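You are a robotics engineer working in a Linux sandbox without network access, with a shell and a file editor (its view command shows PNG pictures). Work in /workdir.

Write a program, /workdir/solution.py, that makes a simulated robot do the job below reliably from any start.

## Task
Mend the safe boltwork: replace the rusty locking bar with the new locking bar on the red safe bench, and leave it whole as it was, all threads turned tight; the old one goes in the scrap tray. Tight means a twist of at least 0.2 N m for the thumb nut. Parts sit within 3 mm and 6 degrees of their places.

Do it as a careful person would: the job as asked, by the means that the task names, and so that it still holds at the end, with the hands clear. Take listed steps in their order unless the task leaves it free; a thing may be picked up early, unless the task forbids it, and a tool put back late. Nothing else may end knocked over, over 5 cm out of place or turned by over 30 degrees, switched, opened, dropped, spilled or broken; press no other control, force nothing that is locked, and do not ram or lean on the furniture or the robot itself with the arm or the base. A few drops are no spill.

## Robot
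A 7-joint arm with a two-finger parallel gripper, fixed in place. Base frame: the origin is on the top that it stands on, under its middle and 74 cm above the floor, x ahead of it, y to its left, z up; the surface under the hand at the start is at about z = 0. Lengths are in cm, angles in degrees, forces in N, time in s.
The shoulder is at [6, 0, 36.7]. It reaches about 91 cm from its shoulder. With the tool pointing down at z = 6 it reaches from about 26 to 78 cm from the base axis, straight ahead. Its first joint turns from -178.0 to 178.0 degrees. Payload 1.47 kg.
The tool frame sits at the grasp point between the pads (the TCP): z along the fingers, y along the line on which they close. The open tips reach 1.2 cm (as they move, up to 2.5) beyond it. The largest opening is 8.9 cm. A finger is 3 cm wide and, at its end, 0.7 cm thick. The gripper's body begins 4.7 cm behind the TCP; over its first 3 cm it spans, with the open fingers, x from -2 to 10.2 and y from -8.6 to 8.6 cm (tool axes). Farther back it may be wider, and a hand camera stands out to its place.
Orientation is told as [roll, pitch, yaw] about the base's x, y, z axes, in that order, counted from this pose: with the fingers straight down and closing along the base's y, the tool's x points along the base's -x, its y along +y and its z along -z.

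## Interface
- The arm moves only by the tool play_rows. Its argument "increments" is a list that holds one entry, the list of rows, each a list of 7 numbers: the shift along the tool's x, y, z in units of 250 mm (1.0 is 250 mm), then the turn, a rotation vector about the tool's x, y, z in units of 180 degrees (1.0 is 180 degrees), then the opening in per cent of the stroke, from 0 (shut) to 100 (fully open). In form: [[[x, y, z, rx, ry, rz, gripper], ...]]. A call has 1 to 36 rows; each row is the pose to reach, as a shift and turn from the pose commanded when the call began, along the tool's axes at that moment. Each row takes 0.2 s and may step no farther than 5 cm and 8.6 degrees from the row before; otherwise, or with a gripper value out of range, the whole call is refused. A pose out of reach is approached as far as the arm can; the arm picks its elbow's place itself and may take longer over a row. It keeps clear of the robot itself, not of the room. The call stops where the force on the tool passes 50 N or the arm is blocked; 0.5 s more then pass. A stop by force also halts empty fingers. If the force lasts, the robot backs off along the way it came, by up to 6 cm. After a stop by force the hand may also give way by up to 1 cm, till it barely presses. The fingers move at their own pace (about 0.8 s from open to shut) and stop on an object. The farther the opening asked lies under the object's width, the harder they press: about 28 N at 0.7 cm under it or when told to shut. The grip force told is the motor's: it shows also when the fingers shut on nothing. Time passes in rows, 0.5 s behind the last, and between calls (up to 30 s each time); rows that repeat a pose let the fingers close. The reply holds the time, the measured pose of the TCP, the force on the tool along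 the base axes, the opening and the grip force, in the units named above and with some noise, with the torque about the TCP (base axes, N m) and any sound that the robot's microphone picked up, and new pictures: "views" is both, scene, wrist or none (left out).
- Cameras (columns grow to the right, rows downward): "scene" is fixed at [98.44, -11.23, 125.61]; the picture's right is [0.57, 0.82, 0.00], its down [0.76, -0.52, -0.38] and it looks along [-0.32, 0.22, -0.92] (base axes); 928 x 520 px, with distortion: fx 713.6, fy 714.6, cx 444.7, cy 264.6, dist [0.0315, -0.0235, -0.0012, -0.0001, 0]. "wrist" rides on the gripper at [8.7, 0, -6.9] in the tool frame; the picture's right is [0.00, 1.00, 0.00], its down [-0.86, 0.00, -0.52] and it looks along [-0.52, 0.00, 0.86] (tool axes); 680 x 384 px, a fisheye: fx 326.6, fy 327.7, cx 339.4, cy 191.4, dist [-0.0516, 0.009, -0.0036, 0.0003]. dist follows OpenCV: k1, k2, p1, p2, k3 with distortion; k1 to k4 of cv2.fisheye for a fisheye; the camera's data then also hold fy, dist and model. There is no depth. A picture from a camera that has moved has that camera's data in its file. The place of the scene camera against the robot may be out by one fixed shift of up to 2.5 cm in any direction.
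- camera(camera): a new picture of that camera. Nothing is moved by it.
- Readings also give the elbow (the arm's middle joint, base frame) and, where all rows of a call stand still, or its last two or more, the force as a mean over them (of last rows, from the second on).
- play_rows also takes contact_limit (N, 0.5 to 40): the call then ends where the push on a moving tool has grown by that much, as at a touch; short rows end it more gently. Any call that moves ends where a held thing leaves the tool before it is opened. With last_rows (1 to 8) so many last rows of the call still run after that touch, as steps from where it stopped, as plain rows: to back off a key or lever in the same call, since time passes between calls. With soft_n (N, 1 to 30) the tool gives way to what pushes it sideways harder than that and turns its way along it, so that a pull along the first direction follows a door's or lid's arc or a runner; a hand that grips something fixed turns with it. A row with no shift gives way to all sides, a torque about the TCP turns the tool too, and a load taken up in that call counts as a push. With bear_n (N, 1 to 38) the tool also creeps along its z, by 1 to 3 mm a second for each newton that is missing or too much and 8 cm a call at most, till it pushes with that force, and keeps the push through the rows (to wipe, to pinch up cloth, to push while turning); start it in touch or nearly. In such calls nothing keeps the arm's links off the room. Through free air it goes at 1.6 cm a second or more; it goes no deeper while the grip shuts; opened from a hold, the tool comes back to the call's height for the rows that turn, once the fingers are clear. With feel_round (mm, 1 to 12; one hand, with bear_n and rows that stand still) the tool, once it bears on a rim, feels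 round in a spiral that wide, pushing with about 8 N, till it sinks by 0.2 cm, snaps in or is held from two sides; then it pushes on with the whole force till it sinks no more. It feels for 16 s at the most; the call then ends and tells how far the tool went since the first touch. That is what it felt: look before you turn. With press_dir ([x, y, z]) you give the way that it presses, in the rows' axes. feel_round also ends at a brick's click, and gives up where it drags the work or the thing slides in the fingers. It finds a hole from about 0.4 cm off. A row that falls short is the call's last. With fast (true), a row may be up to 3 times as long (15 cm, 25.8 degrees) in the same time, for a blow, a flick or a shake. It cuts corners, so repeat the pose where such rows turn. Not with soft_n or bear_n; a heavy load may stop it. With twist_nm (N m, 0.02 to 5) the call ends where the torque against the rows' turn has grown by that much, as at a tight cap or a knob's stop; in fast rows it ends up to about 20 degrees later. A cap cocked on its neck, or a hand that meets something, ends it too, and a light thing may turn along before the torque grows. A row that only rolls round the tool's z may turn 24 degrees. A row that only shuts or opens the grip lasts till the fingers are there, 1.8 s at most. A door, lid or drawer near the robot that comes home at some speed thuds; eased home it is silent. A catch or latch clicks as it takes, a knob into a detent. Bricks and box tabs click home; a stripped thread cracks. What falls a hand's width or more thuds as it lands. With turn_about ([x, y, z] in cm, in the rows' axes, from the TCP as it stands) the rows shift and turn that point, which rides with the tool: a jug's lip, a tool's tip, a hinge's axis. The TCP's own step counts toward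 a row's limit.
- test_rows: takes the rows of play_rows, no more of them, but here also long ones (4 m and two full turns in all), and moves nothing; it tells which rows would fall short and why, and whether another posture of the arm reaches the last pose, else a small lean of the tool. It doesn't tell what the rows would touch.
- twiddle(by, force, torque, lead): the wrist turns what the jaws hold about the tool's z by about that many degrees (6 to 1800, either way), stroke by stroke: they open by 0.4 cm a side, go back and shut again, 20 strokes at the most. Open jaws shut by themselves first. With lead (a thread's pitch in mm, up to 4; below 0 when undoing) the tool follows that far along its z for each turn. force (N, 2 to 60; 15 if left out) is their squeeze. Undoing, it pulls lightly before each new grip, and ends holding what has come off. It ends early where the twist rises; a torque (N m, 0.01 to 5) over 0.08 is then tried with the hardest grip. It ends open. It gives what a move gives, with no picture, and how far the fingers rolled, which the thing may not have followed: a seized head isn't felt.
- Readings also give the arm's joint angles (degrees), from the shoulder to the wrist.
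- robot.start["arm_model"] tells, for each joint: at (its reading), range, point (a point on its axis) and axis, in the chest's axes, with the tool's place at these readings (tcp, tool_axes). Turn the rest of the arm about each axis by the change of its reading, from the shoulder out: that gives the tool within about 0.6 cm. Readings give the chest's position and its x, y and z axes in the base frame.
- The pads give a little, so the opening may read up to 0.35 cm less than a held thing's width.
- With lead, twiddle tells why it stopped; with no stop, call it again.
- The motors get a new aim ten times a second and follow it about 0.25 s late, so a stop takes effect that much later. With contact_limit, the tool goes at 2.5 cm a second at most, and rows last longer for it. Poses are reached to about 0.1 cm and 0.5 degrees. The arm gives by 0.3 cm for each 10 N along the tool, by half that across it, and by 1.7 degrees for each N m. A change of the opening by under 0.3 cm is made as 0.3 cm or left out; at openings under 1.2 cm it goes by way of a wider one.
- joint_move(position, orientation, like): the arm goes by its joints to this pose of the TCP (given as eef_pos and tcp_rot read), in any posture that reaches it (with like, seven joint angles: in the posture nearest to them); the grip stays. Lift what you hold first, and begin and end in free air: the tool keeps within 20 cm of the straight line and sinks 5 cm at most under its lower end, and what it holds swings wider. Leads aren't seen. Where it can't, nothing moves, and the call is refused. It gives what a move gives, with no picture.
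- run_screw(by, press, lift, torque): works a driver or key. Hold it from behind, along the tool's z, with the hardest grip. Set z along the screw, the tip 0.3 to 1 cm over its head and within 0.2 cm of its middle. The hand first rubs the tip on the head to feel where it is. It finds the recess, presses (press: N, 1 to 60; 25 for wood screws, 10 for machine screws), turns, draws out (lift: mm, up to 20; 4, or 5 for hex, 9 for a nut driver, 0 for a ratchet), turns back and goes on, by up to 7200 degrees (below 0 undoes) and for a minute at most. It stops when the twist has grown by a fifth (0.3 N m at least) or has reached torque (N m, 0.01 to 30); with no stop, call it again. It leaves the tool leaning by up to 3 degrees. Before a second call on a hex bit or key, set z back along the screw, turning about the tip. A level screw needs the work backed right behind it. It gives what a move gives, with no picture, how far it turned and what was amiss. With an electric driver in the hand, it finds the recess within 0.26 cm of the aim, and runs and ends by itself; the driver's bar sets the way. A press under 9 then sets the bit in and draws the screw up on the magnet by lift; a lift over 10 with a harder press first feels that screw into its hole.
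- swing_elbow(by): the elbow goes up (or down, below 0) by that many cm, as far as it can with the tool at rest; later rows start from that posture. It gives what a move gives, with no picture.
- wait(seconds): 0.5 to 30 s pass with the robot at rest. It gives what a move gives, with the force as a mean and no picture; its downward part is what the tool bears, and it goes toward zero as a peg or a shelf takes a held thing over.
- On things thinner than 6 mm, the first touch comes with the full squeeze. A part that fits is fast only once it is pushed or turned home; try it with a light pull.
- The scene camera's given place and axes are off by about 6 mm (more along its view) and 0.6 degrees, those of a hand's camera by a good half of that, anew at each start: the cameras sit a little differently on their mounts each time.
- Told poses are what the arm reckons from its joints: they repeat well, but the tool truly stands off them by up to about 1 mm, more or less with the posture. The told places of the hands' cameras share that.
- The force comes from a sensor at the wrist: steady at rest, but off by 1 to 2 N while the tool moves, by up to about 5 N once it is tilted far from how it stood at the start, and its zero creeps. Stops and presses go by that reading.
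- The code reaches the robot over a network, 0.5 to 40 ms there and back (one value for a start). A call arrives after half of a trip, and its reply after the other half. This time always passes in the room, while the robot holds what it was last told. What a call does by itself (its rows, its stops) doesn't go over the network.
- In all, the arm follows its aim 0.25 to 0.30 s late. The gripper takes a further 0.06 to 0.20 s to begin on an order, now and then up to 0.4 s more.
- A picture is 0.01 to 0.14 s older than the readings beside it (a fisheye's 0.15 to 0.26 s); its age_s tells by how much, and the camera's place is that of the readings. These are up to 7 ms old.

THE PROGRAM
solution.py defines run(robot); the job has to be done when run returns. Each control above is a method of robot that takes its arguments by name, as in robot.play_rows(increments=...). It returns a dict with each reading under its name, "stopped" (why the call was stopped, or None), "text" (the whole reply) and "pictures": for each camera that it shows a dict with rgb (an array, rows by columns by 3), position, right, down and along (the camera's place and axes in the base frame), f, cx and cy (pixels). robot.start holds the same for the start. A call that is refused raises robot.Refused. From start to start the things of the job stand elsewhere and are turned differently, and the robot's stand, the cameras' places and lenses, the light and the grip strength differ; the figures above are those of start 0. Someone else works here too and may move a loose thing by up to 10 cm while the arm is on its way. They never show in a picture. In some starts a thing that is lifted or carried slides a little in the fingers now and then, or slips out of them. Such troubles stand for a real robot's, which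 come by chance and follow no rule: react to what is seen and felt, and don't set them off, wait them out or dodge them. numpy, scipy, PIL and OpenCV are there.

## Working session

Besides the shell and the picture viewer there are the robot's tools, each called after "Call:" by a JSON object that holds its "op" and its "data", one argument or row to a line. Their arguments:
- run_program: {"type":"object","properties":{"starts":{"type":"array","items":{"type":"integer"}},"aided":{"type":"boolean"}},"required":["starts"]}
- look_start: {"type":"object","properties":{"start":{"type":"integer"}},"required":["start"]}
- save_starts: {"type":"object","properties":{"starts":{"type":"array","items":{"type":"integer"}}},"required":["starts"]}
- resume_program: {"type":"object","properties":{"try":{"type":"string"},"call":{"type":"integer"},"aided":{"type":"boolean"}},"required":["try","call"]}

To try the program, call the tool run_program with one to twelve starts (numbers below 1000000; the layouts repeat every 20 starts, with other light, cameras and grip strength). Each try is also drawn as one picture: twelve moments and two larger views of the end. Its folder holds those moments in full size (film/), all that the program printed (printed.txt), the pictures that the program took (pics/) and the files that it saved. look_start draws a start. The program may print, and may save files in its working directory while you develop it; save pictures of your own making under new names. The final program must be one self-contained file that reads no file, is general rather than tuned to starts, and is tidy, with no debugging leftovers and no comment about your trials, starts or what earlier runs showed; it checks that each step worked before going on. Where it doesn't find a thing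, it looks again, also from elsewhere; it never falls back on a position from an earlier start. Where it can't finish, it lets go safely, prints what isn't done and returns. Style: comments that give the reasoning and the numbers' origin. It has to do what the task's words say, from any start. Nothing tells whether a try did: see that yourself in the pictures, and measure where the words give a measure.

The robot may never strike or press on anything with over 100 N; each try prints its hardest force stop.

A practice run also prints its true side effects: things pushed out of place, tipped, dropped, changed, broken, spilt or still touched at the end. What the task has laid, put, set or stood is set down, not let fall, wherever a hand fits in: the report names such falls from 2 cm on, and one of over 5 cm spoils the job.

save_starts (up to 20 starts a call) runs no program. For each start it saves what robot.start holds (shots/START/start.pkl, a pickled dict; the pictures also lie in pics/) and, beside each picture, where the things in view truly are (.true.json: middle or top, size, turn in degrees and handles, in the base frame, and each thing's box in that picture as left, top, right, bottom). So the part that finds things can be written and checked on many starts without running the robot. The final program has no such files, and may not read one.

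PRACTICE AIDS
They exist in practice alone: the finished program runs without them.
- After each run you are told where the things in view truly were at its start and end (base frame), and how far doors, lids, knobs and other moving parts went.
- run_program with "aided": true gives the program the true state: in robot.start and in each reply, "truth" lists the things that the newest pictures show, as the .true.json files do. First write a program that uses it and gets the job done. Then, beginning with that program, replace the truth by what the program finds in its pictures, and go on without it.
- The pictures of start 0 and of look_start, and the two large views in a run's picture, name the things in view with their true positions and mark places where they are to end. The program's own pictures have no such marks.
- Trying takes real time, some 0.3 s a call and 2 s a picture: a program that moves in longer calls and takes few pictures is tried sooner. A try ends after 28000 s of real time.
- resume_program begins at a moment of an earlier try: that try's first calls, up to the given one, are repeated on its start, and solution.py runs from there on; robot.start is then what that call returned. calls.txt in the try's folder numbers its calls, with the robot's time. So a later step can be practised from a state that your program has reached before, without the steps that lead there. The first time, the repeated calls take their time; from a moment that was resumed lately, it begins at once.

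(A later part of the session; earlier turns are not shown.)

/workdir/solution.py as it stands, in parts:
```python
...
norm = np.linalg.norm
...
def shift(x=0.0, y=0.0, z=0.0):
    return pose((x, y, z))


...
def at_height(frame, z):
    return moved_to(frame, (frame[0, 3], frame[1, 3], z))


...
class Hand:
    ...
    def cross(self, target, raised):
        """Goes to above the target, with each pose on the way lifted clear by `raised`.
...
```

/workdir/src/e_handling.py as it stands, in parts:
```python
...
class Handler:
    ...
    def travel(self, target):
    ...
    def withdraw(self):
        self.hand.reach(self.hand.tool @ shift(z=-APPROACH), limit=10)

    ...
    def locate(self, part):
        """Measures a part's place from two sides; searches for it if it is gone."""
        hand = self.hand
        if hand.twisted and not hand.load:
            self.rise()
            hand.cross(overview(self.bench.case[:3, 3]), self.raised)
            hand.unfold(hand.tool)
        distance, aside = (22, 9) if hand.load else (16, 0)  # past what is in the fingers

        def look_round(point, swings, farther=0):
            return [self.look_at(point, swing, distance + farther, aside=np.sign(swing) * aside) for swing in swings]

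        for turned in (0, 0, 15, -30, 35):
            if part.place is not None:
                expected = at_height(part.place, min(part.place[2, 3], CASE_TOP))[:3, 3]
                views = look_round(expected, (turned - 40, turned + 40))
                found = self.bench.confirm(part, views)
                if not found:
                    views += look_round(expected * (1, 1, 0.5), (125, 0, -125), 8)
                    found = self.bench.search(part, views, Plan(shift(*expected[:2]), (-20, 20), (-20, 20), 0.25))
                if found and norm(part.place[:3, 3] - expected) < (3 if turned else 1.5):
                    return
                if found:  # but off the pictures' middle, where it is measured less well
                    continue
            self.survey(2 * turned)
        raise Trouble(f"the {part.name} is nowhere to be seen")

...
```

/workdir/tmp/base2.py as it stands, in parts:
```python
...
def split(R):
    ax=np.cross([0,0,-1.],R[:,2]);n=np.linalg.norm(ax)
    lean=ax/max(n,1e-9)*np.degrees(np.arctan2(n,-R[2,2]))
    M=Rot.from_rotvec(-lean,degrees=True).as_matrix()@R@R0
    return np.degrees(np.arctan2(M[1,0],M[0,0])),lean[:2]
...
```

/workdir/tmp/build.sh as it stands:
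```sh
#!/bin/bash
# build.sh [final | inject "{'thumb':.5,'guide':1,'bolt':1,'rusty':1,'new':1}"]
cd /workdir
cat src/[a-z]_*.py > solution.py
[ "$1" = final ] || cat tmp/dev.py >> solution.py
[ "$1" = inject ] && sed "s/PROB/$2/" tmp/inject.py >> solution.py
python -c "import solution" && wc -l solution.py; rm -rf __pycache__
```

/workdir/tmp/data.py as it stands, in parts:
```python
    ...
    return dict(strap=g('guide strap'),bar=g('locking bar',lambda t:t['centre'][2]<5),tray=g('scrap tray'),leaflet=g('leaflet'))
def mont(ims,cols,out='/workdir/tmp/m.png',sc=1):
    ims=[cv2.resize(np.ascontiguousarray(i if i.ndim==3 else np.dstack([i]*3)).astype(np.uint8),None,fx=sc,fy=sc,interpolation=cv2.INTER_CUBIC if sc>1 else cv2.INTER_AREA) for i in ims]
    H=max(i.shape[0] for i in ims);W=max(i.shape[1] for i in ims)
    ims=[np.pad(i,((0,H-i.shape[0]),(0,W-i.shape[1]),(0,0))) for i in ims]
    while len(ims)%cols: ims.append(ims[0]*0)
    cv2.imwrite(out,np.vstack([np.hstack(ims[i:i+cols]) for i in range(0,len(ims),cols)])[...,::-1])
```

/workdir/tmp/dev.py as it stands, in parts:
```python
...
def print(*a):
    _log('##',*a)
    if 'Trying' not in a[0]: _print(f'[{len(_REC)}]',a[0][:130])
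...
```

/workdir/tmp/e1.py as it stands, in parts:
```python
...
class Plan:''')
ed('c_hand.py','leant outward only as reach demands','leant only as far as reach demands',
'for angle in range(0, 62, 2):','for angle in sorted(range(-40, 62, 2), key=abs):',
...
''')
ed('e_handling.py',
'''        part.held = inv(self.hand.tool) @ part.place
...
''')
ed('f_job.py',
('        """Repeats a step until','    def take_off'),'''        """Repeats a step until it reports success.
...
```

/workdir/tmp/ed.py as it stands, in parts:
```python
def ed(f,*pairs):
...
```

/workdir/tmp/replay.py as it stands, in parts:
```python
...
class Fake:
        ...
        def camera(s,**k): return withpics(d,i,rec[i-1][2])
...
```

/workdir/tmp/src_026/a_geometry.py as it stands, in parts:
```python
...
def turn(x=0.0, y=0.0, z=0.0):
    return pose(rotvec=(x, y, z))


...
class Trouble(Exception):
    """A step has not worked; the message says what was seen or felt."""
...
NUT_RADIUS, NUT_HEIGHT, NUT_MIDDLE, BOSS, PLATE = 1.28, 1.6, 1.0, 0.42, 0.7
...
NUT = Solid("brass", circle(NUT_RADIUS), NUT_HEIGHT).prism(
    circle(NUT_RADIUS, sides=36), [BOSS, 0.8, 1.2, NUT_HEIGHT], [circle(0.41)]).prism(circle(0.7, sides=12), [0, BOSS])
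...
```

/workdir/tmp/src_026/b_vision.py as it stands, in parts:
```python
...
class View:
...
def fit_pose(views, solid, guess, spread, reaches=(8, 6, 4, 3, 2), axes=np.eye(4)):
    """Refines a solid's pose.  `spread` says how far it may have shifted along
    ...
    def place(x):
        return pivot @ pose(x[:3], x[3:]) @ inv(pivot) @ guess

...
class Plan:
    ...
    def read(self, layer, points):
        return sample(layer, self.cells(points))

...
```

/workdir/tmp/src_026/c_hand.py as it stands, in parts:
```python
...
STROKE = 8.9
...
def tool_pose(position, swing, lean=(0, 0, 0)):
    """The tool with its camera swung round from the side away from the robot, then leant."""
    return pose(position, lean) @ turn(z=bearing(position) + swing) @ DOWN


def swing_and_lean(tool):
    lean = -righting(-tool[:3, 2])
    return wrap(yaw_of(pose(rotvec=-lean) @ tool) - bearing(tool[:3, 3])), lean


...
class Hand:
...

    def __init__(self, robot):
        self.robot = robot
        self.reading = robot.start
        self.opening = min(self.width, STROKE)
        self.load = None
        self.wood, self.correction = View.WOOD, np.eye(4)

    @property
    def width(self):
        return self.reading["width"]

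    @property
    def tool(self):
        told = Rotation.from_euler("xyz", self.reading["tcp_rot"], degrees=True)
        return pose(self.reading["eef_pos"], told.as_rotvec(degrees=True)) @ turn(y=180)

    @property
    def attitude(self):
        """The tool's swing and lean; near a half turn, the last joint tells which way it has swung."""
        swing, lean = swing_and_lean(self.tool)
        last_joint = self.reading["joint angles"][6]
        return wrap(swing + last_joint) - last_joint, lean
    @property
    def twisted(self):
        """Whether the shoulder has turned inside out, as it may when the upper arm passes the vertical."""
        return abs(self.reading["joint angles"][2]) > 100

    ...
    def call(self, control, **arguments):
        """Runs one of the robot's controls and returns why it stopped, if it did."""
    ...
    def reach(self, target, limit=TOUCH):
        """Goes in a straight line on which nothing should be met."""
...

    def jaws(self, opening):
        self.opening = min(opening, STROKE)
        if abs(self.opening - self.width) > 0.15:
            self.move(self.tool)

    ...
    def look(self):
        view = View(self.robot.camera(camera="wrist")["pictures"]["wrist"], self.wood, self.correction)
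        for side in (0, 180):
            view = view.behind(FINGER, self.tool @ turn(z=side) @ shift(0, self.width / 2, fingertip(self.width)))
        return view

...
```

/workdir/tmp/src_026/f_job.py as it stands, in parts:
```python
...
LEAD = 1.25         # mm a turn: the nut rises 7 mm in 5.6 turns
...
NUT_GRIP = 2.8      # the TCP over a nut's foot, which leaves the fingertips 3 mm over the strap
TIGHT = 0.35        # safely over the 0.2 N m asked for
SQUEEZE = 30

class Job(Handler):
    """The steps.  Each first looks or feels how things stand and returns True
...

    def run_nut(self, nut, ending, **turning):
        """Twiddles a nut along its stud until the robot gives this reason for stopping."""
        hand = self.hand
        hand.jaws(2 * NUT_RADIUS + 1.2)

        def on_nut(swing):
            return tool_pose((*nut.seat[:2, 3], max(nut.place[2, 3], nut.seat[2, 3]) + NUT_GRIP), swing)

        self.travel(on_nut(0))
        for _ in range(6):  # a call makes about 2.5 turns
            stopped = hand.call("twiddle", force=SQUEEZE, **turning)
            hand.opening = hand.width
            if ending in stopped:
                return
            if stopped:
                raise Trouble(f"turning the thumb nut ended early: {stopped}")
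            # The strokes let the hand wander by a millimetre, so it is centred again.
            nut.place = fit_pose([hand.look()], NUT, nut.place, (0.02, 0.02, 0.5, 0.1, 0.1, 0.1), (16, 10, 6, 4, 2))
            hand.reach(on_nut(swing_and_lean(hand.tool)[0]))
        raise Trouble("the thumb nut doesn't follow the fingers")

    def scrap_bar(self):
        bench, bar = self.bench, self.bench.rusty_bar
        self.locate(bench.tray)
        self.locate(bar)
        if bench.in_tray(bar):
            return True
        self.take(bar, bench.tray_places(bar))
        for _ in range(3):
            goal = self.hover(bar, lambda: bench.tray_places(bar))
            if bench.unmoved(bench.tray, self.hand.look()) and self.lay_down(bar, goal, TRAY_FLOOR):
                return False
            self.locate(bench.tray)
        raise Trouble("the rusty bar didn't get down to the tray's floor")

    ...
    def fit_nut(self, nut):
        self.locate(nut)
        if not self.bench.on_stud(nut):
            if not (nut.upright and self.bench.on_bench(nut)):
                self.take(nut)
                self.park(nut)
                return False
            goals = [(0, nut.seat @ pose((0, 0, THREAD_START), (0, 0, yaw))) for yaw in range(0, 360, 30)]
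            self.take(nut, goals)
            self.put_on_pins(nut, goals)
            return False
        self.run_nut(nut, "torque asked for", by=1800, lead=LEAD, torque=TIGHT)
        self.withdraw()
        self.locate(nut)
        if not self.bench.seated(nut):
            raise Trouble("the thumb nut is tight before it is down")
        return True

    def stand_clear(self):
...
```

```bash
cd /workdir && python - <<'E'
import glob,pickle,numpy as np
J=[]
for d in sorted(glob.glob('runs/023_*')):
    fs=sorted(glob.glob(d+'/rec.[0-9]'))
    if not fs: continue
    st,R=pickle.loads(b''.join(open(f,'rb').read() for f in fs))
    J+=[round(-o['joint angles'][6]) for n,k,o in R if n=='twiddle' and k['by']>0]
print(J)
E
cat tmp/ed.py; cd tmp && python - <<'E'
from ed import ed
ed('f_job.py',
'''TIGHT = 0.35        # safely over the 0.2 N m asked for
''','''TIGHT = 0.35        # safely over the 0.2 N m asked for, and about what the pads hold before they slip
TIGHT_ENOUGH = 0.26  # the wrist may read 0.05 more than the thread bears
''',
('    def run_nut(','    def scrap_bar('),
'''    def on_nut(self, nut, swing):
        return tool_pose((*nut.seat[:2, 3], max(nut.place[2, 3], nut.seat[2, 3]) + NUT_GRIP), swing)

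    def run_nut(self, nut, ending, **turning):
        """Twiddles a nut along its stud until the robot gives this reason for stopping."""
        hand = self.hand
        hand.jaws(2 * NUT_RADIUS + 1.2)
        self.travel(self.on_nut(nut, 0))
        for _ in range(6):  # a call makes about 2.5 turns
            stopped = hand.call("twiddle", force=SQUEEZE, **turning)
            hand.opening = hand.width
            if ending in stopped:
                return
            if stopped:
                raise Trouble(f"turning the thumb nut ended early: {stopped}")
            # The strokes let the hand wander by a millimetre, so it is centred again.
            nut.place = fit_pose([hand.look()], NUT, nut.place, (0.02, 0.02, 0.5, 0.1, 0.1, 0.1), (16, 10, 6, 4, 2))
            hand.reach(self.on_nut(nut, swing_and_lean(hand.tool)[0]))
        raise Trouble("the thumb nut doesn't follow the fingers")

    def nip_up(self, nut):
        """Measures a seated nut's twist, since a stroke's jolt may end the twiddling short of it.

        The twist grows by 0.03 a degree, so the hand turns in small steps and reads it after each.  Pads
        that slip catch the knurl again every 45 degrees; for a weak grip's sake the aim sinks meanwhile.
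        """
        hand, opening = self.hand, self.hand.opening
        self.travel(self.on_nut(nut, 45))
        idle = hand.twist
        hand.jaws(0)
        for aim in np.linspace(TIGHT, TIGHT_ENOUGH, 70):
            if hand.roll(1.5) or hand.twist - idle >= aim:
                break
        twist = hand.twist - idle
        hand.jaws(opening)
        self.withdraw()
        if twist < TIGHT_ENOUGH:
            raise Trouble("the thumb nut didn't take the twist")
        print(f"A thumb nut is tight with {twist:.2f} N m.")

''',
'''            raise Trouble("the thumb nut is tight before it is down")
''','''            raise Trouble("the thumb nut is tight before it is down")
        self.nip_up(nut)
''')
ed('c_hand.py',
'''    @property
    def tool(self):''','''    @property
    def twist(self):
        """The torque about the vertical; positive against a clockwise turn."""
        return self.reading["ft_torque"][2]

    @property
    def tool(self):''',
'''    def jaws(self, opening):''','''    def roll(self, angle):
        """Turns about the tool's axis in a single row, so that the torque is read before it has eased."""
        return self.call("play_rows", increments=[[[0, 0, 0, 0, 0, angle / 180, 100 * self.opening / STROKE]]])

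    def jaws(self, opening):''',
'def twisted(self)','def inside_out(self)')
ed('e_handling.py','hand.twisted','hand.inside_out')
E
cd .. && sed -n 1,14p src/f_job.py && grep -n "def scrap_bar" -B6 -A3 src/f_job.py
```

```text
[-169, -171, -32, -162, -164, 59, -172, -172, -132, -172, -172, -31, -175, -175, -133, -175, -169, -33, -163, -163, -121, -172, -172, -26, -157, -157, -115, -155, -154, -4, -161, -159, -119, -157, -157, -117, -157, -156, -117, -166, -166, -11, -169, -170, -170, -41, -169, -170, -2]
def ed(f,*pairs):
    p='/workdir/src/'+f if not f.startswith('/') else f;s=open(p).read()
    for a,b in zip(pairs[::2],pairs[1::2]):
        if isinstance(a,tuple):
            assert s.count(a[0])==1,('start',s.count(a[0]),a[0]);i=s.index(a[0]);j=s.index(a[1],i+len(a[0])) if a[1] else len(s);s=s[:i]+b+s[j:]
        else:
            assert s.count(a)==1,(s.count(a),a);s=s.replace(a,b)
    open(p,'w').write(s)


# ---------------------------------------------------------------- the job

LEAD = 1.25         # mm a turn: the nut rises 7 mm in 5.6 turns
THREAD_START = 0.7  # over its seat a nut rests on the thread, steadied by the stud's plain end
NUT_GRIP = 2.8      # the TCP over a nut's foot, which leaves the fingertips 3 mm over the strap
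TIGHT = 0.35        # safely over the 0.2 N m asked for, and about what the pads hold before they slip
TIGHT_ENOUGH = 0.26  # the wrist may read 0.05 more than the thread bears
SQUEEZE = 30


class Job(Handler):
    """The steps.  Each first looks or feels how things stand and returns True
100-        hand.jaws(opening)
101-        self.withdraw()
102-        if twist < TIGHT_ENOUGH:
103-            raise Trouble("the thumb nut didn't take the twist")
104-        print(f"A thumb nut is tight with {twist:.2f} N m.")
105-
106:    def scrap_bar(self):
107-        bench, bar = self.bench, self.bench.rusty_bar
108-        self.locate(bench.tray)
109-        self.locate(bar)
```

```bash
cd /workdir && python - <<'E'
import sys; sys.path.insert(0,'tmp')
from ed import ed
ed('f_job.py',('LEAD = 1.25','SQUEEZE = 30'),
'''LEAD = 1.25          # mm a turn: the nut rises 7 mm in 5.6 turns
THREAD_START = 0.7   # over its seat a nut rests on the thread, steadied by the stud's plain end
NUT_GRIP = 2.8       # the TCP over a nut's foot, which leaves the fingertips 3 mm over the strap
TIGHT = 0.35         # safely over the 0.2 N m asked for, yet under what the pads hold
TIGHT_ENOUGH = 0.26  # the wrist may read 0.05 more than the thread bears
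''')
E
tmp/build.sh final && cat >> solution.py <<'E'


def run(robot):
    job = Job(robot); hand = job.hand
    def nuts():
        return [t for t in robot.camera(camera="wrist")["truth"] if t["name"] == "thumb nut"]
    centre = np.array(nuts()[0]["centre"])
    def yaw():
        near = [t["yaw"] for t in nuts() if norm(t["centre"] - centre) < 1]
        return near[0] if near else None
    hand.jaws(3.8)
    on = tool_pose((*centre[:2], 8.0 + NUT_GRIP), 0)
    hand.cross(on, lambda t: at_height(t, max(t[2, 3], 18)))
    hand.reach(shift(z=3) @ on)
    job.travel = lambda t: (hand.reach(t), hand.reach(t))
    job.withdraw = lambda: None
    rng = np.random.default_rng(1)
    said = []
    import builtins
    globals()['print'] = said.append
    for t in (0, 0, 0.02, 0.05, 0.05, 0.1, 0.1, None, None, None, None, None, None, None, .35, None, None, None, None, None):
        job.travel(on)
        if t is not None:
            hand.call("twiddle", force=60, by=-(25 if t == 0 else 90), lead=-LEAD); hand.opening = hand.width
            hand.reach(on)
        if t:
            hand.call("twiddle", force=SQUEEZE, by=1800, lead=LEAD, torque=t); hand.opening = hand.width
        off, d = rng.uniform(-22, 22), rng.normal(0, 0.07, 2)
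        job.on_nut = lambda nut, swing: tool_pose((*centre[:2] + d, 8.0 + NUT_GRIP), swing + off)
        y0, t0 = yaw(), hand.reading['time_s']
        try: job.nip_up(None)
        except Trouble as e: said.append(str(e))
        builtins.print(t, y0, '->', yaw(), 'rolled', round(45 + off - swing_and_lean(hand.tool)[0]), said.pop()[-9:], round(hand.reading['time_s'] - t0), 's')
    hand.reach(shift(z=7) @ hand.tool)
E
```

```text
1897 solution.py
```

Call:
{"op": "resume_program", "data": {
  "try": "026_start84",
  "call": 382,
  "aided": true
}}

```text
start 84: the program ran to its end; ended at 1982 s after 495 calls; force stops 0; side effects: none; picture: runs/032_start84/film.png
truly, at the start (base frame, cm): locking bar middle [55.3, 20.0, 6.9], turned 45.0 degrees; locking bar middle [71.2, 22.1, 1.7], turned 100.0 degrees; locking bar middle [48.2, 27.0, 6.9], turned 45.0 degrees; bolt carrier middle [46.8, 18.6, 7.6], turned 45.0 degrees; guide strap middle [54.0, 25.8, 7.6], turned 45.0 degrees; thumb nut middle [55.8, 24.0, 8.8], turned 45.0 degrees; thumb nut middle [52.2, 27.5, 8.8], turned 45.0 degrees; rusty locking bar middle [51.8, 23.5, 6.9], turned 45.0 degrees; scrap tray top [54.6, 37.8, 0.4], turned -121.0 degrees; leaflet middle [24.5, 47.8, 13.3], turned 42.0 degrees; scrap tray middle [54.6, 37.8, 1.2], turned -121.0 degrees
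truly, at the end (base frame, cm): locking bar middle [55.3, 20.0, 6.9], turned 45.0 degrees; locking bar middle [51.8, 23.6, 6.9], turned 45.0 degrees; locking bar middle [48.2, 27.0, 6.9], turned 45.0 degrees; bolt carrier middle [46.8, 18.6, 7.6], turned 45.0 degrees; guide strap middle [54.0, 25.8, 7.6], turned 45.0 degrees; thumb nut middle [55.8, 24.0, 8.8], turned 36.0 degrees; thumb nut middle [52.2, 27.5, 8.8], turned 52.0 degrees; rusty locking bar middle [54.5, 37.8, 2.1], turned 44.0 degrees; scrap tray top [54.6, 37.8, 0.4], turned -121.0 degrees; scrap tray middle [54.6, 37.8, 1.2], turned -121.0 degrees; motor block middle [77.8, 14.2, 1.1], turned 31.0 degrees; leaflet middle [24.5, 47.8, 13.3], turned 42.0 degrees
0 71.0 -> 43.0 rolled 52 0.37 N m. 36 s
0 72.0 -> 43.0 rolled 27 0.37 N m. 21 s
0.02 137.0 -> 48.0 rolled 104 the twist 61 s
0.05 51.0 -> 42.0 rolled 32 0.35 N m. 26 s
0.05 50.0 -> 43.0 rolled 45 0.36 N m. 33 s
0.1 47.0 -> 42.0 rolled 6 0.35 N m. 11 s
0.1 46.0 -> 43.0 rolled 39 0.39 N m. 27 s
None 43.0 -> 42.0 rolled 2 0.41 N m. 7 s
None 42.0 -> 41.0 rolled 30 0.38 N m. 22 s
None 41.0 -> 40.0 rolled 2 0.44 N m. 7 s
None 40.0 -> 40.0 rolled 1 0.35 N m. 7 s
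None 40.0 -> 39.0 rolled 15 0.36 N m. 17 s
None 39.0 -> 39.0 rolled 11 0.35 N m. 13 s
None 39.0 -> 39.0 rolled 18 0.46 N m. 16 s
0.35 38.0 -> 38.0 rolled 3 0.44 N m. 8 s
None 38.0 -> 38.0 rolled 14 0.43 N m. 13 s
None 38.0 -> 37.0 rolled 27 0.37 N m. 22 s
None 37.0 -> 37.0 rolled 3 0.35 N m. 8 s
None 37.0 -> 37.0 rolled 2 0.36 N m. 7 s
None 37.0 -> 36.0 rolled 30 0.34 N m. 22 s
```

```bash
cd /workdir && tmp/build.sh final && awk 'length>120' solution.py; cp solution.py tmp/final_033.py; sed -n '/def on_nut/,/def scrap_bar/p;/def fit_nut/,/def stand_clear/p' solution.py
```

```text
1897 solution.py
    def on_nut(self, nut, swing):
        return tool_pose((*nut.seat[:2, 3], max(nut.place[2, 3], nut.seat[2, 3]) + NUT_GRIP), swing)

    def run_nut(self, nut, ending, **turning):
        """Twiddles a nut along its stud until the robot gives this reason for stopping."""
        hand = self.hand
        hand.jaws(2 * NUT_RADIUS + 1.2)
        self.travel(self.on_nut(nut, 0))
        for _ in range(6):  # a call makes about 2.5 turns
            stopped = hand.call("twiddle", force=SQUEEZE, **turning)
            hand.opening = hand.width
            if ending in stopped:
                return
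            if stopped:
                raise Trouble(f"turning the thumb nut ended early: {stopped}")
            # The strokes let the hand wander by a millimetre, so it is centred again.
            nut.place = fit_pose([hand.look()], NUT, nut.place, (0.02, 0.02, 0.5, 0.1, 0.1, 0.1), (16, 10, 6, 4, 2))
            hand.reach(self.on_nut(nut, swing_and_lean(hand.tool)[0]))
        raise Trouble("the thumb nut doesn't follow the fingers")

    def nip_up(self, nut):
        """Measures a seated nut's twist, since a stroke's jolt may end the twiddling short of it.

        The twist grows by 0.03 a degree, so the hand turns in small steps and reads it after each.  Pads
        that slip catch the knurl again every 45 degrees; for a weak grip's sake the aim sinks meanwhile.
        """
        hand, opening = self.hand, self.hand.opening
        self.travel(self.on_nut(nut, 45))
        idle = hand.twist
        hand.jaws(0)
        for aim in np.linspace(TIGHT, TIGHT_ENOUGH, 70):
            if hand.roll(1.5) or hand.twist - idle >= aim:
                break
        twist = hand.twist - idle
        hand.jaws(opening)
        self.withdraw()
        if twist < TIGHT_ENOUGH:
            raise Trouble("the thumb nut didn't take the twist")
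        print(f"A thumb nut is tight with {twist:.2f} N m.")

    def scrap_bar(self):
    def fit_nut(self, nut):
        self.locate(nut)
        if not self.bench.on_stud(nut):
            if not (nut.upright and self.bench.on_bench(nut)):
                self.take(nut)
                self.park(nut)
                return False
            goals = [(0, nut.seat @ pose((0, 0, THREAD_START), (0, 0, yaw))) for yaw in range(0, 360, 30)]
            self.take(nut, goals)
            self.put_on_pins(nut, goals)
            return False
        self.run_nut(nut, "torque asked for", by=1800, lead=LEAD, torque=TIGHT)
        self.withdraw()
        self.locate(nut)
        if not self.bench.seated(nut):
            raise Trouble("the thumb nut is tight before it is down")
        self.nip_up(nut)
        return True

    def stand_clear(self):
```

Call:
{"op": "run_program", "data": {
  "starts": [108,109,110,111,112,113,114,115,116,117]
}}

```text
start 108: the program ran to its end; ended at 1348 s after 387 calls; force stops 0; side effects: none; picture: runs/033_start108/film.png
truly, at the start (base frame, cm): locking bar middle [34.1, 41.2, 6.9], turned 45.0 degrees; locking bar middle [46.6, 42.7, 1.7], turned 71.0 degrees; locking bar middle [27.0, 48.2, 6.9], turned 45.0 degrees; bolt carrier middle [25.6, 39.8, 7.6], turned 45.0 degrees; guide strap middle [32.8, 47.0, 7.6], turned 45.0 degrees; thumb nut middle [34.6, 45.2, 8.8], turned 45.0 degrees; thumb nut middle [31.0, 48.7, 8.8], turned 45.0 degrees; rusty locking bar middle [30.5, 44.7, 6.9], turned 45.0 degrees; scrap tray top [38.1, 60.3, 0.4], turned -101.0 degrees; motor block middle [56.6, 35.4, 1.1], turned 31.0 degrees
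truly, at the end (base frame, cm): locking bar middle [34.1, 41.2, 6.9], turned 45.0 degrees; locking bar middle [30.5, 44.7, 6.9], turned 45.0 degrees; locking bar middle [27.0, 48.2, 6.9], turned 45.0 degrees; bolt carrier middle [25.6, 39.8, 7.6], turned 45.0 degrees; guide strap middle [32.8, 47.1, 7.6], turned 45.0 degrees; thumb nut middle [34.6, 45.2, 8.8], turned -166.0 degrees; thumb nut middle [31.0, 48.7, 8.8], turned 38.0 degrees; rusty locking bar middle [38.1, 60.1, 2.1], turned 64.0 degrees; scrap tray top [38.1, 60.3, 0.4], turned -101.0 degrees; scrap tray middle [38.1, 60.3, 1.2], turned -101.0 degrees; leaflet middle [12.8, 76.2, 13.3], turned 47.0 degrees; motor block middle [56.6, 35.4, 1.1], turned 31.0 degrees
A thumb nut is tight with 0.39 N m.
A thumb nut is tight with 0.35 N m.
The boltwork is mended.

start 109: the program ran to its end; ended at 1519 s after 448 calls; force stops 0; side effects: none; picture: runs/033_start109/film.png
truly, at the start (base frame, cm): locking bar middle [53.2, 15.0, 6.9], turned 0.0 degrees; locking bar middle [51.8, 33.9, 1.7], turned 151.0 degrees; locking bar middle [53.2, 25.0, 6.9], turned 0.0 degrees; bolt carrier middle [46.3, 20.0, 7.6], turned 0.0 degrees; guide strap middle [56.4, 20.0, 7.6], turned 0.0 degrees; thumb nut middle [56.4, 17.5, 8.8], turned 0.0 degrees; thumb nut middle [56.4, 22.5, 8.8], turned 0.0 degrees; rusty locking bar middle [53.2, 20.0, 6.9], turned 0.0 degrees; scrap tray top [72.7, 23.4, 0.4], turned -160.0 degrees; motor block middle [65.0, -5.0, 1.1], turned -14.0 degrees
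truly, at the end (base frame, cm): locking bar middle [53.2, 15.0, 6.9], turned 0.0 degrees; locking bar middle [53.2, 20.1, 6.9], turned 0.0 degrees; locking bar middle [53.2, 25.0, 6.9], turned 0.0 degrees; bolt carrier middle [46.3, 20.0, 7.6], turned 0.0 degrees; guide strap middle [56.4, 20.1, 7.6], turned 0.0 degrees; thumb nut middle [56.4, 17.5, 8.8], turned 2.0 degrees; thumb nut middle [56.4, 22.5, 8.8], turned 172.0 degrees; rusty locking bar middle [72.7, 23.4, 2.1], turned 19.0 degrees; scrap tray top [72.7, 23.4, 0.4], turned -160.0 degrees; scrap tray middle [72.7, 23.4, 1.2], turned -160.0 degrees; motor block middle [65.0, -5.0, 1.1], turned -14.0 degrees; leaflet middle [46.7, 52.4, 13.3], turned 3.0 degrees
A thumb nut is tight with 0.34 N m.
A thumb nut is tight with 0.31 N m.
The boltwork is mended.

start 110: the program ran to its end; ended at 1325 s after 387 calls; force stops 0; side effects: none; picture: runs/033_start110/film.png
truly, at the start (base frame, cm): locking bar middle [58.8, 16.4, 6.9], turned 45.0 degrees; locking bar middle [74.2, 29.2, 2.2], turned 180.0 degrees; locking bar middle [51.8, 23.5, 6.9], turned 45.0 degrees; bolt carrier middle [50.4, 15.0, 7.6], turned 45.0 degrees; guide strap middle [57.5, 22.2, 7.6], turned 45.0 degrees; thumb nut middle [59.3, 20.5, 8.8], turned 45.0 degrees; thumb nut middle [55.8, 24.0, 8.8], turned 45.0 degrees; rusty locking bar middle [55.3, 20.0, 6.9], turned 45.0 degrees; scrap tray top [59.8, 37.0, 0.4], turned 108.0 degrees; leaflet middle [34.3, 48.0, 13.3], turned 41.0 degrees; scrap tray middle [59.8, 37.0, 1.2], turned 108.0 degrees
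truly, at the end (base frame, cm): locking bar middle [58.8, 16.4, 6.9], turned 45.0 degrees; locking bar middle [55.3, 19.9, 6.9], turned 45.0 degrees; locking bar middle [51.8, 23.5, 6.9], turned 45.0 degrees; bolt carrier middle [50.4, 15.0, 7.6], turned 45.0 degrees; guide strap middle [57.6, 22.3, 7.6], turned 45.0 degrees; thumb nut middle [59.3, 20.5, 8.8], turned 31.0 degrees; thumb nut middle [55.8, 24.0, 8.8], turned 172.0 degrees; rusty locking bar middle [59.8, 36.9, 2.1], turned 93.0 degrees; scrap tray top [59.8, 37.0, 0.4], turned 108.0 degrees; scrap tray middle [59.8, 37.0, 1.2], turned 108.0 degrees; leaflet middle [34.3, 48.0, 13.3], turned 41.0 degrees; motor block middle [81.3, 10.6, 1.1], turned 31.0 degrees
A thumb nut is tight with 0.34 N m.
A thumb nut is tight with 0.44 N m.
The boltwork is mended.

start 111: the program ran to its end; ended at 1349 s after 402 calls; force stops 0; side effects: none; picture: runs/033_start111/film.png
truly, at the start (base frame, cm): locking bar middle [62.4, 12.9, 6.9], turned 45.0 degrees; locking bar middle [78.4, 14.6, 1.7], turned -157.0 degrees; locking bar middle [55.3, 20.0, 6.9], turned 45.0 degrees; bolt carrier middle [53.9, 11.5, 7.6], turned 45.0 degrees; guide strap middle [61.1, 18.7, 7.6], turned 45.0 degrees; thumb nut middle [62.9, 16.9, 8.8], turned 45.0 degrees; thumb nut middle [59.3, 20.5, 8.8], turned 45.0 degrees; rusty locking bar middle [58.8, 16.4, 6.9], turned 45.0 degrees; scrap tray top [62.2, 31.7, 0.4], turned -177.0 degrees; leaflet middle [31.6, 38.0, 13.3], turned 52.0 degrees; scrap tray middle [62.2, 31.7, 1.2], turned -177.0 degrees
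truly, at the end (base frame, cm): locking bar middle [62.4, 12.9, 6.9], turned 45.0 degrees; locking bar middle [58.8, 16.4, 6.9], turned 46.0 degrees; locking bar middle [55.3, 20.0, 6.9], turned 45.0 degrees; bolt carrier middle [54.0, 11.5, 7.6], turned 45.0 degrees; guide strap middle [61.1, 18.6, 7.6], turned 45.0 degrees; thumb nut middle [62.9, 16.9, 8.8], turned 35.0 degrees; thumb nut middle [59.3, 20.5, 8.8], turned -144.0 degrees; rusty locking bar middle [62.2, 31.6, 2.1], turned 18.0 degrees; scrap tray top [62.2, 31.7, 0.4], turned -177.0 degrees; scrap tray middle [62.2, 31.7, 1.2], turned -177.0 degrees; leaflet middle [31.6, 38.0, 13.3], turned 52.0 degrees; motor block middle [84.8, 7.1, 1.1], turned 31.0 degrees
Trying again: the thumb nut has left the fingers.
Trying again: the fingers missed the guide strap.
A thumb nut is tight with 0.36 N m.
A thumb nut is tight with 0.36 N m.
The boltwork is mended.

start 112: the program ran to its end; ended at 1321 s after 394 calls; force stops 0; side effects: none; picture: runs/033_start112/film.png
truly, at the start (base frame, cm): locking bar middle [25.0, 53.2, 6.9], turned 90.0 degrees; locking bar middle [34.3, 76.7, 1.7], turned 76.0 degrees; locking bar middle [15.0, 53.2, 6.9], turned 90.0 degrees; bolt carrier middle [20.0, 46.3, 7.6], turned 90.0 degrees; guide strap middle [20.0, 56.4, 7.6], turned 90.0 degrees; thumb nut middle [22.5, 56.4, 8.8], turned 90.0 degrees; thumb nut middle [17.5, 56.4, 8.8], turned 90.0 degrees; rusty locking bar middle [20.0, 53.2, 6.9], turned 90.0 degrees; scrap tray top [9.4, 69.2, 0.4], turned -21.0 degrees; leaflet middle [-13.7, 65.5, 13.3], turned 94.0 degrees; scrap tray middle [9.4, 69.2, 1.2], turned -21.0 degrees
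truly, at the end (base frame, cm): locking bar middle [25.0, 53.2, 6.9], turned 90.0 degrees; locking bar middle [19.9, 53.2, 6.9], turned 90.0 degrees; locking bar middle [15.0, 53.2, 6.9], turned 90.0 degrees; bolt carrier middle [20.0, 46.2, 7.6], turned 90.0 degrees; guide strap middle [20.0, 56.4, 7.6], turned 90.0 degrees; thumb nut middle [22.5, 56.4, 8.8], turned -106.0 degrees; thumb nut middle [17.5, 56.4, 8.8], turned -130.0 degrees; rusty locking bar middle [9.4, 69.3, 2.1], turned 144.0 degrees; scrap tray top [9.4, 69.2, 0.4], turned -21.0 degrees; scrap tray middle [9.4, 69.2, 1.2], turned -21.0 degrees; leaflet middle [-13.7, 65.5, 13.3], turned 94.0 degrees
A thumb nut is tight with 0.50 N m.
A thumb nut is tight with 0.45 N m.
The boltwork is mended.

start 113: the program ran to its end; ended at 1388 s after 429 calls; force stops 0; side effects: none; picture: runs/033_start113/film.png
truly, at the start (base frame, cm): locking bar middle [58.8, 16.4, 6.9], turned 45.0 degrees; locking bar middle [65.4, 9.1, 1.7], turned -3.0 degrees; locking bar middle [51.8, 23.5, 6.9], turned 45.0 degrees; bolt carrier middle [50.4, 15.0, 7.6], turned 45.0 degrees; guide strap middle [57.6, 22.2, 7.6], turned 45.0 degrees; thumb nut middle [59.3, 20.4, 8.8], turned 45.0 degrees; thumb nut middle [55.8, 24.0, 8.8], turned 45.0 degrees; rusty locking bar middle [55.3, 19.9, 6.9], turned 45.0 degrees; scrap tray top [62.0, 35.0, 0.4], turned -19.0 degrees; leaflet middle [37.6, 48.3, 13.3], turned 38.0 degrees; scrap tray middle [62.0, 35.0, 1.2], turned -19.0 degrees
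truly, at the end (base frame, cm): locking bar middle [58.8, 16.4, 6.9], turned 45.0 degrees; locking bar middle [55.3, 19.9, 6.9], turned 45.0 degrees; locking bar middle [51.8, 23.5, 6.9], turned 45.0 degrees; bolt carrier middle [50.4, 15.1, 7.6], turned 45.0 degrees; guide strap middle [57.7, 22.2, 7.6], turned 45.0 degrees; thumb nut middle [59.3, 20.4, 8.8], turned -167.0 degrees; thumb nut middle [55.8, 24.0, 8.8], turned -161.0 degrees; rusty locking bar middle [61.9, 35.0, 2.1], turned -4.0 degrees; scrap tray top [62.0, 35.0, 0.4], turned -19.0 degrees; scrap tray middle [62.0, 35.0, 1.2], turned -19.0 degrees; leaflet middle [37.6, 48.3, 13.3], turned 38.0 degrees; motor block middle [81.3, 10.6, 1.1], turned 31.0 degrees
Trying again: the guide strap is no longer where it was.
A thumb nut is tight with 0.36 N m.
A thumb nut is tight with 0.43 N m.
The boltwork is mended.

start 114: the program ran to its end; ended at 1321 s after 392 calls; force stops 0; side effects: none; picture: runs/033_start114/film.png
truly, at the start (base frame, cm): locking bar middle [34.1, 41.2, 6.9], turned 45.0 degrees; locking bar middle [44.9, 37.1, 1.7], turned -161.0 degrees; locking bar middle [27.0, 48.2, 6.9], turned 45.0 degrees; bolt carrier middle [25.6, 39.8, 7.6], turned 45.0 degrees; guide strap middle [32.8, 47.0, 7.6], turned 45.0 degrees; thumb nut middle [34.6, 45.2, 8.8], turned 45.0 degrees; thumb nut middle [31.0, 48.7, 8.8], turned 45.0 degrees; rusty locking bar middle [30.5, 44.7, 6.9], turned 45.0 degrees; scrap tray top [38.2, 59.7, 0.4], turned 6.0 degrees; leaflet middle [2.1, 65.4, 13.3], turned 50.0 degrees
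truly, at the end (base frame, cm): locking bar middle [34.1, 41.2, 6.9], turned 45.0 degrees; locking bar middle [30.6, 44.7, 6.9], turned 45.0 degrees; locking bar middle [27.0, 48.2, 6.9], turned 45.0 degrees; bolt carrier middle [25.7, 39.8, 7.6], turned 45.0 degrees; guide strap middle [32.7, 47.0, 7.6], turned 45.0 degrees; thumb nut middle [34.6, 45.2, 8.8], turned -165.0 degrees; thumb nut middle [31.0, 48.7, 8.8], turned -141.0 degrees; rusty locking bar middle [38.2, 59.7, 2.1], turned 22.0 degrees; scrap tray top [38.2, 59.7, 0.4], turned 6.0 degrees; scrap tray middle [38.2, 59.7, 1.2], turned 6.0 degrees; motor block middle [56.6, 35.4, 1.1], turned 31.0 degrees; leaflet middle [2.1, 65.4, 13.3], turned 50.0 degrees
A thumb nut is tight with 0.41 N m.
A thumb nut is tight with 0.39 N m.
The boltwork is mended.

start 115: the program ran to its end; ended at 1602 s after 530 calls; force stops 0; side effects: none; picture: runs/033_start115/film.png
truly, at the start (base frame, cm): locking bar middle [30.0, 53.2, 6.9], turned 90.0 degrees; locking bar middle [32.9, 64.9, 1.7], turned 24.0 degrees; locking bar middle [20.0, 53.2, 6.9], turned 90.0 degrees; bolt carrier middle [25.0, 46.3, 7.6], turned 90.0 degrees; guide strap middle [25.0, 56.4, 7.6], turned 90.0 degrees; thumb nut middle [27.5, 56.4, 8.8], turned 90.0 degrees; thumb nut middle [22.5, 56.4, 8.8], turned 90.0 degrees; rusty locking bar middle [25.0, 53.2, 6.9], turned 90.0 degrees; scrap tray top [17.2, 69.0, 0.4], turned 119.0 degrees; leaflet middle [-2.8, 47.0, 13.3], turned 89.0 degrees
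truly, at the end (base frame, cm): locking bar middle [30.0, 53.2, 6.9], turned 90.0 degrees; locking bar middle [25.0, 53.2, 6.9], turned 90.0 degrees; locking bar middle [20.0, 53.2, 6.9], turned 90.0 degrees; bolt carrier middle [25.0, 46.3, 7.6], turned 90.0 degrees; guide strap middle [25.1, 56.4, 7.6], turned -90.0 degrees; thumb nut middle [27.5, 56.4, 8.8], turned -108.0 degrees; thumb nut middle [22.5, 56.4, 8.8], turned 152.0 degrees; rusty locking bar middle [17.3, 69.0, 2.1], turned 105.0 degrees; scrap tray top [17.2, 69.0, 0.4], turned 119.0 degrees; scrap tray middle [17.2, 69.0, 1.2], turned 119.0 degrees; leaflet middle [-2.8, 47.0, 13.3], turned 89.0 degrees; motor block middle [50.0, 65.0, 1.1], turned 76.0 degrees
Trying again: the thumb nut has left the fingers.
Trying again: the guide strap has left the fingers.
A thumb nut is tight with 0.40 N m.
Trying again: the thumb nut has left the fingers.
A thumb nut is tight with 0.43 N m.
The boltwork is mended.

start 116: the program ran to its end; ended at 1621 s after 513 calls; force stops 0; side effects: none; picture: runs/033_start116/film.png
truly, at the start (base frame, cm): locking bar middle [62.4, 12.9, 6.9], turned 45.0 degrees; locking bar middle [80.0, 21.3, 1.9], turned -94.0 degrees; locking bar middle [55.3, 20.0, 6.9], turned 45.0 degrees; bolt carrier middle [53.9, 11.5, 7.6], turned 45.0 degrees; guide strap middle [61.1, 18.7, 7.6], turned 45.0 degrees; thumb nut middle [62.9, 16.9, 8.8], turned 45.0 degrees; thumb nut middle [59.3, 20.5, 8.8], turned 45.0 degrees; rusty locking bar middle [58.8, 16.4, 6.9], turned 45.0 degrees; scrap tray top [63.7, 29.7, 0.4], turned 73.0 degrees; leaflet middle [35.2, 39.2, 13.3], turned 51.0 degrees
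truly, at the end (base frame, cm): locking bar middle [62.3, 12.9, 6.9], turned 45.0 degrees; locking bar middle [58.9, 16.4, 6.9], turned 45.0 degrees; locking bar middle [55.3, 20.0, 6.9], turned 45.0 degrees; bolt carrier middle [53.9, 11.6, 7.6], turned 45.0 degrees; guide strap middle [61.2, 18.7, 7.6], turned 45.0 degrees; thumb nut middle [62.9, 16.9, 8.8], turned -18.0 degrees; thumb nut middle [59.3, 20.5, 8.8], turned 19.0 degrees; rusty locking bar middle [63.7, 29.7, 2.1], turned 58.0 degrees; scrap tray top [63.7, 29.7, 0.4], turned 73.0 degrees; scrap tray middle [63.7, 29.7, 1.2], turned 73.0 degrees; leaflet middle [35.2, 39.2, 13.3], turned 51.0 degrees; motor block middle [84.8, 7.1, 1.1], turned 31.0 degrees
Trying again: the bolt carrier has left the fingers.
Trying again: the thumb nut has left the fingers.
Trying again: the thumb nut has left the fingers.
Trying again: the thumb nut has left the fingers.
A thumb nut is tight with 0.36 N m.
A thumb nut is tight with 0.41 N m.
The boltwork is mended.

start 117: the program ran to its end; ended at 1490 s after 475 calls; force stops 0; side effects: none; picture: runs/033_start117/film.png
truly, at the start (base frame, cm): locking bar middle [27.0, -41.2, 6.9], turned -45.0 degrees; locking bar middle [40.8, -52.0, 1.5], turned -82.0 degrees; locking bar middle [34.1, -34.1, 6.9], turned -45.0 degrees; bolt carrier middle [25.6, -32.7, 7.6], turned -45.0 degrees; guide strap middle [32.8, -39.9, 7.6], turned -45.0 degrees; thumb nut middle [31.0, -41.6, 8.8], turned -45.0 degrees; thumb nut middle [34.6, -38.1, 8.8], turned -45.0 degrees; rusty locking bar middle [30.5, -37.6, 6.9], turned -45.0 degrees; scrap tray top [47.9, -42.2, 0.4], turned 107.0 degrees; motor block middle [21.2, -63.6, 1.1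], turned -59.0 degrees; scrap tray middle [47.9, -42.2, 1.2], turned 107.0 degrees
truly, at the end (base frame, cm): locking bar middle [27.0, -41.2, 6.9], turned -45.0 degrees; locking bar middle [30.6, -37.6, 6.9], turned -45.0 degrees; locking bar middle [34.1, -34.1, 6.9], turned -45.0 degrees; bolt carrier middle [25.7, -32.7, 7.6], turned -45.0 degrees; guide strap middle [32.8, -40.0, 7.6], turned -45.0 degrees; thumb nut middle [31.0, -41.6, 8.8], turned -18.0 degrees; thumb nut middle [34.6, -38.1, 8.8], turned -41.0 degrees; rusty locking bar middle [47.9, -42.2, 2.1], turned -58.0 degrees; scrap tray top [47.9, -42.2, 0.4], turned 107.0 degrees; scrap tray middle [47.9, -42.2, 1.2], turned 107.0 degrees; leaflet middle [50.1, -12.7, 13.3], turned -46.0 degrees; motor block middle [21.2, -63.6, 1.1], turned -59.0 degrees
Trying again: the guide strap has left the fingers.
Trying again: the hand was stopped short of its aim.
Trying again: the bolt carrier has left the fingers.
A thumb nut is tight with 0.33 N m.
A thumb nut is tight with 0.45 N m.
The boltwork is mended.
```

```bash
cd /workdir; cat > tmp/sheet.py <<'E'
import sys,glob,os,cv2,numpy as np
# sheet.py RUN A B [cols] [scale]
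r,a,b=sys.argv[1],int(sys.argv[2]),int(sys.argv[3]);cols=int(sys.argv[4]) if len(sys.argv)>4 else 6;s=float(sys.argv[5]) if len(sys.argv)>5 else .5
ims=[]
for f in sorted(glob.glob(f'/workdir/runs/{r}/pics/*_wrist.png')):
    n=int(os.path.basename(f).split('_')[0])
    if a<=n<=b: ims.append(cv2.putText(cv2.resize(cv2.imread(f)[:,80:600],None,fx=s,fy=s,interpolation=cv2.INTER_AREA),str(n),(3,16),0,.55,(0,255,255),2))
while len(ims)%cols: ims.append(ims[0]*0)
cv2.imwrite('/workdir/tmp/m.png',np.vstack([np.hstack(ims[i:i+cols]) for i in range(0,len(ims),cols)]))
E
grep twiddle runs/033_start115/calls.txt | cut -d' ' -f1 | paste -s; python tmp/sheet.py 033_start115 110 360 9 .34
```

```text
38	41	44	72	75	78	329	332	335	478	481	484
```

View /workdir/tmp/m.png

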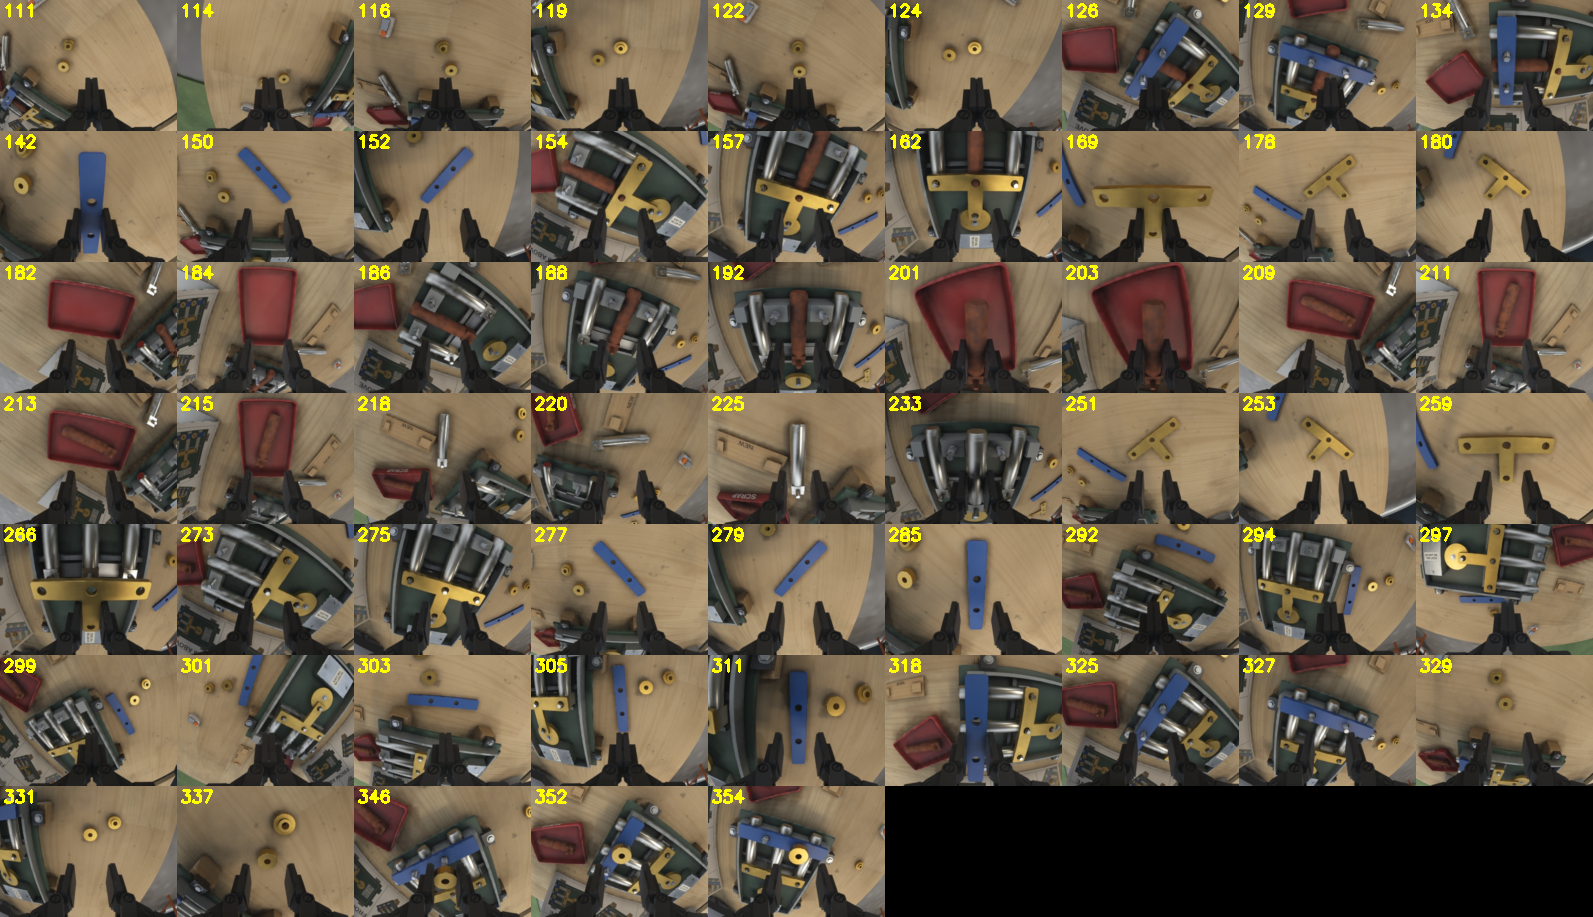

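```bash
cd /workdir && python - <<'E'
import cv2,numpy as np
ims=[]
for r,n in [('033_start115',134),('033_start115',142),('033_start115',285),('033_start115',311),('033_start115',318)]:
    im=cv2.imread(f'runs/{r}/pics/{n:03d}_wrist.png')[20:384,290:390]
    im=cv2.resize(im,None,fx=2.4,fy=2.4,interpolation=cv2.INTER_CUBIC)
    g=im.astype('f4').sum(-1);d=(cv2.GaussianBlur(g,(0,0),3)/cv2.GaussianBlur(g,(0,0),10)-1)*4000+128
    ims+= [cv2.putText(im[:,30:-30].copy(),str(n),(3,16),0,.55,(0,255,255),2),np.dstack([np.clip(d,0,255).astype('u1')]*3)[:,50:-50]]
cv2.imwrite('tmp/m.png',np.hstack(ims))
E
cp tmp/m.png tmp/m1.png; python tmp/sheet.py 033_start117 105 260 7 .42; cp tmp/m.png tmp/m2.png
```

```text
(no output)
```

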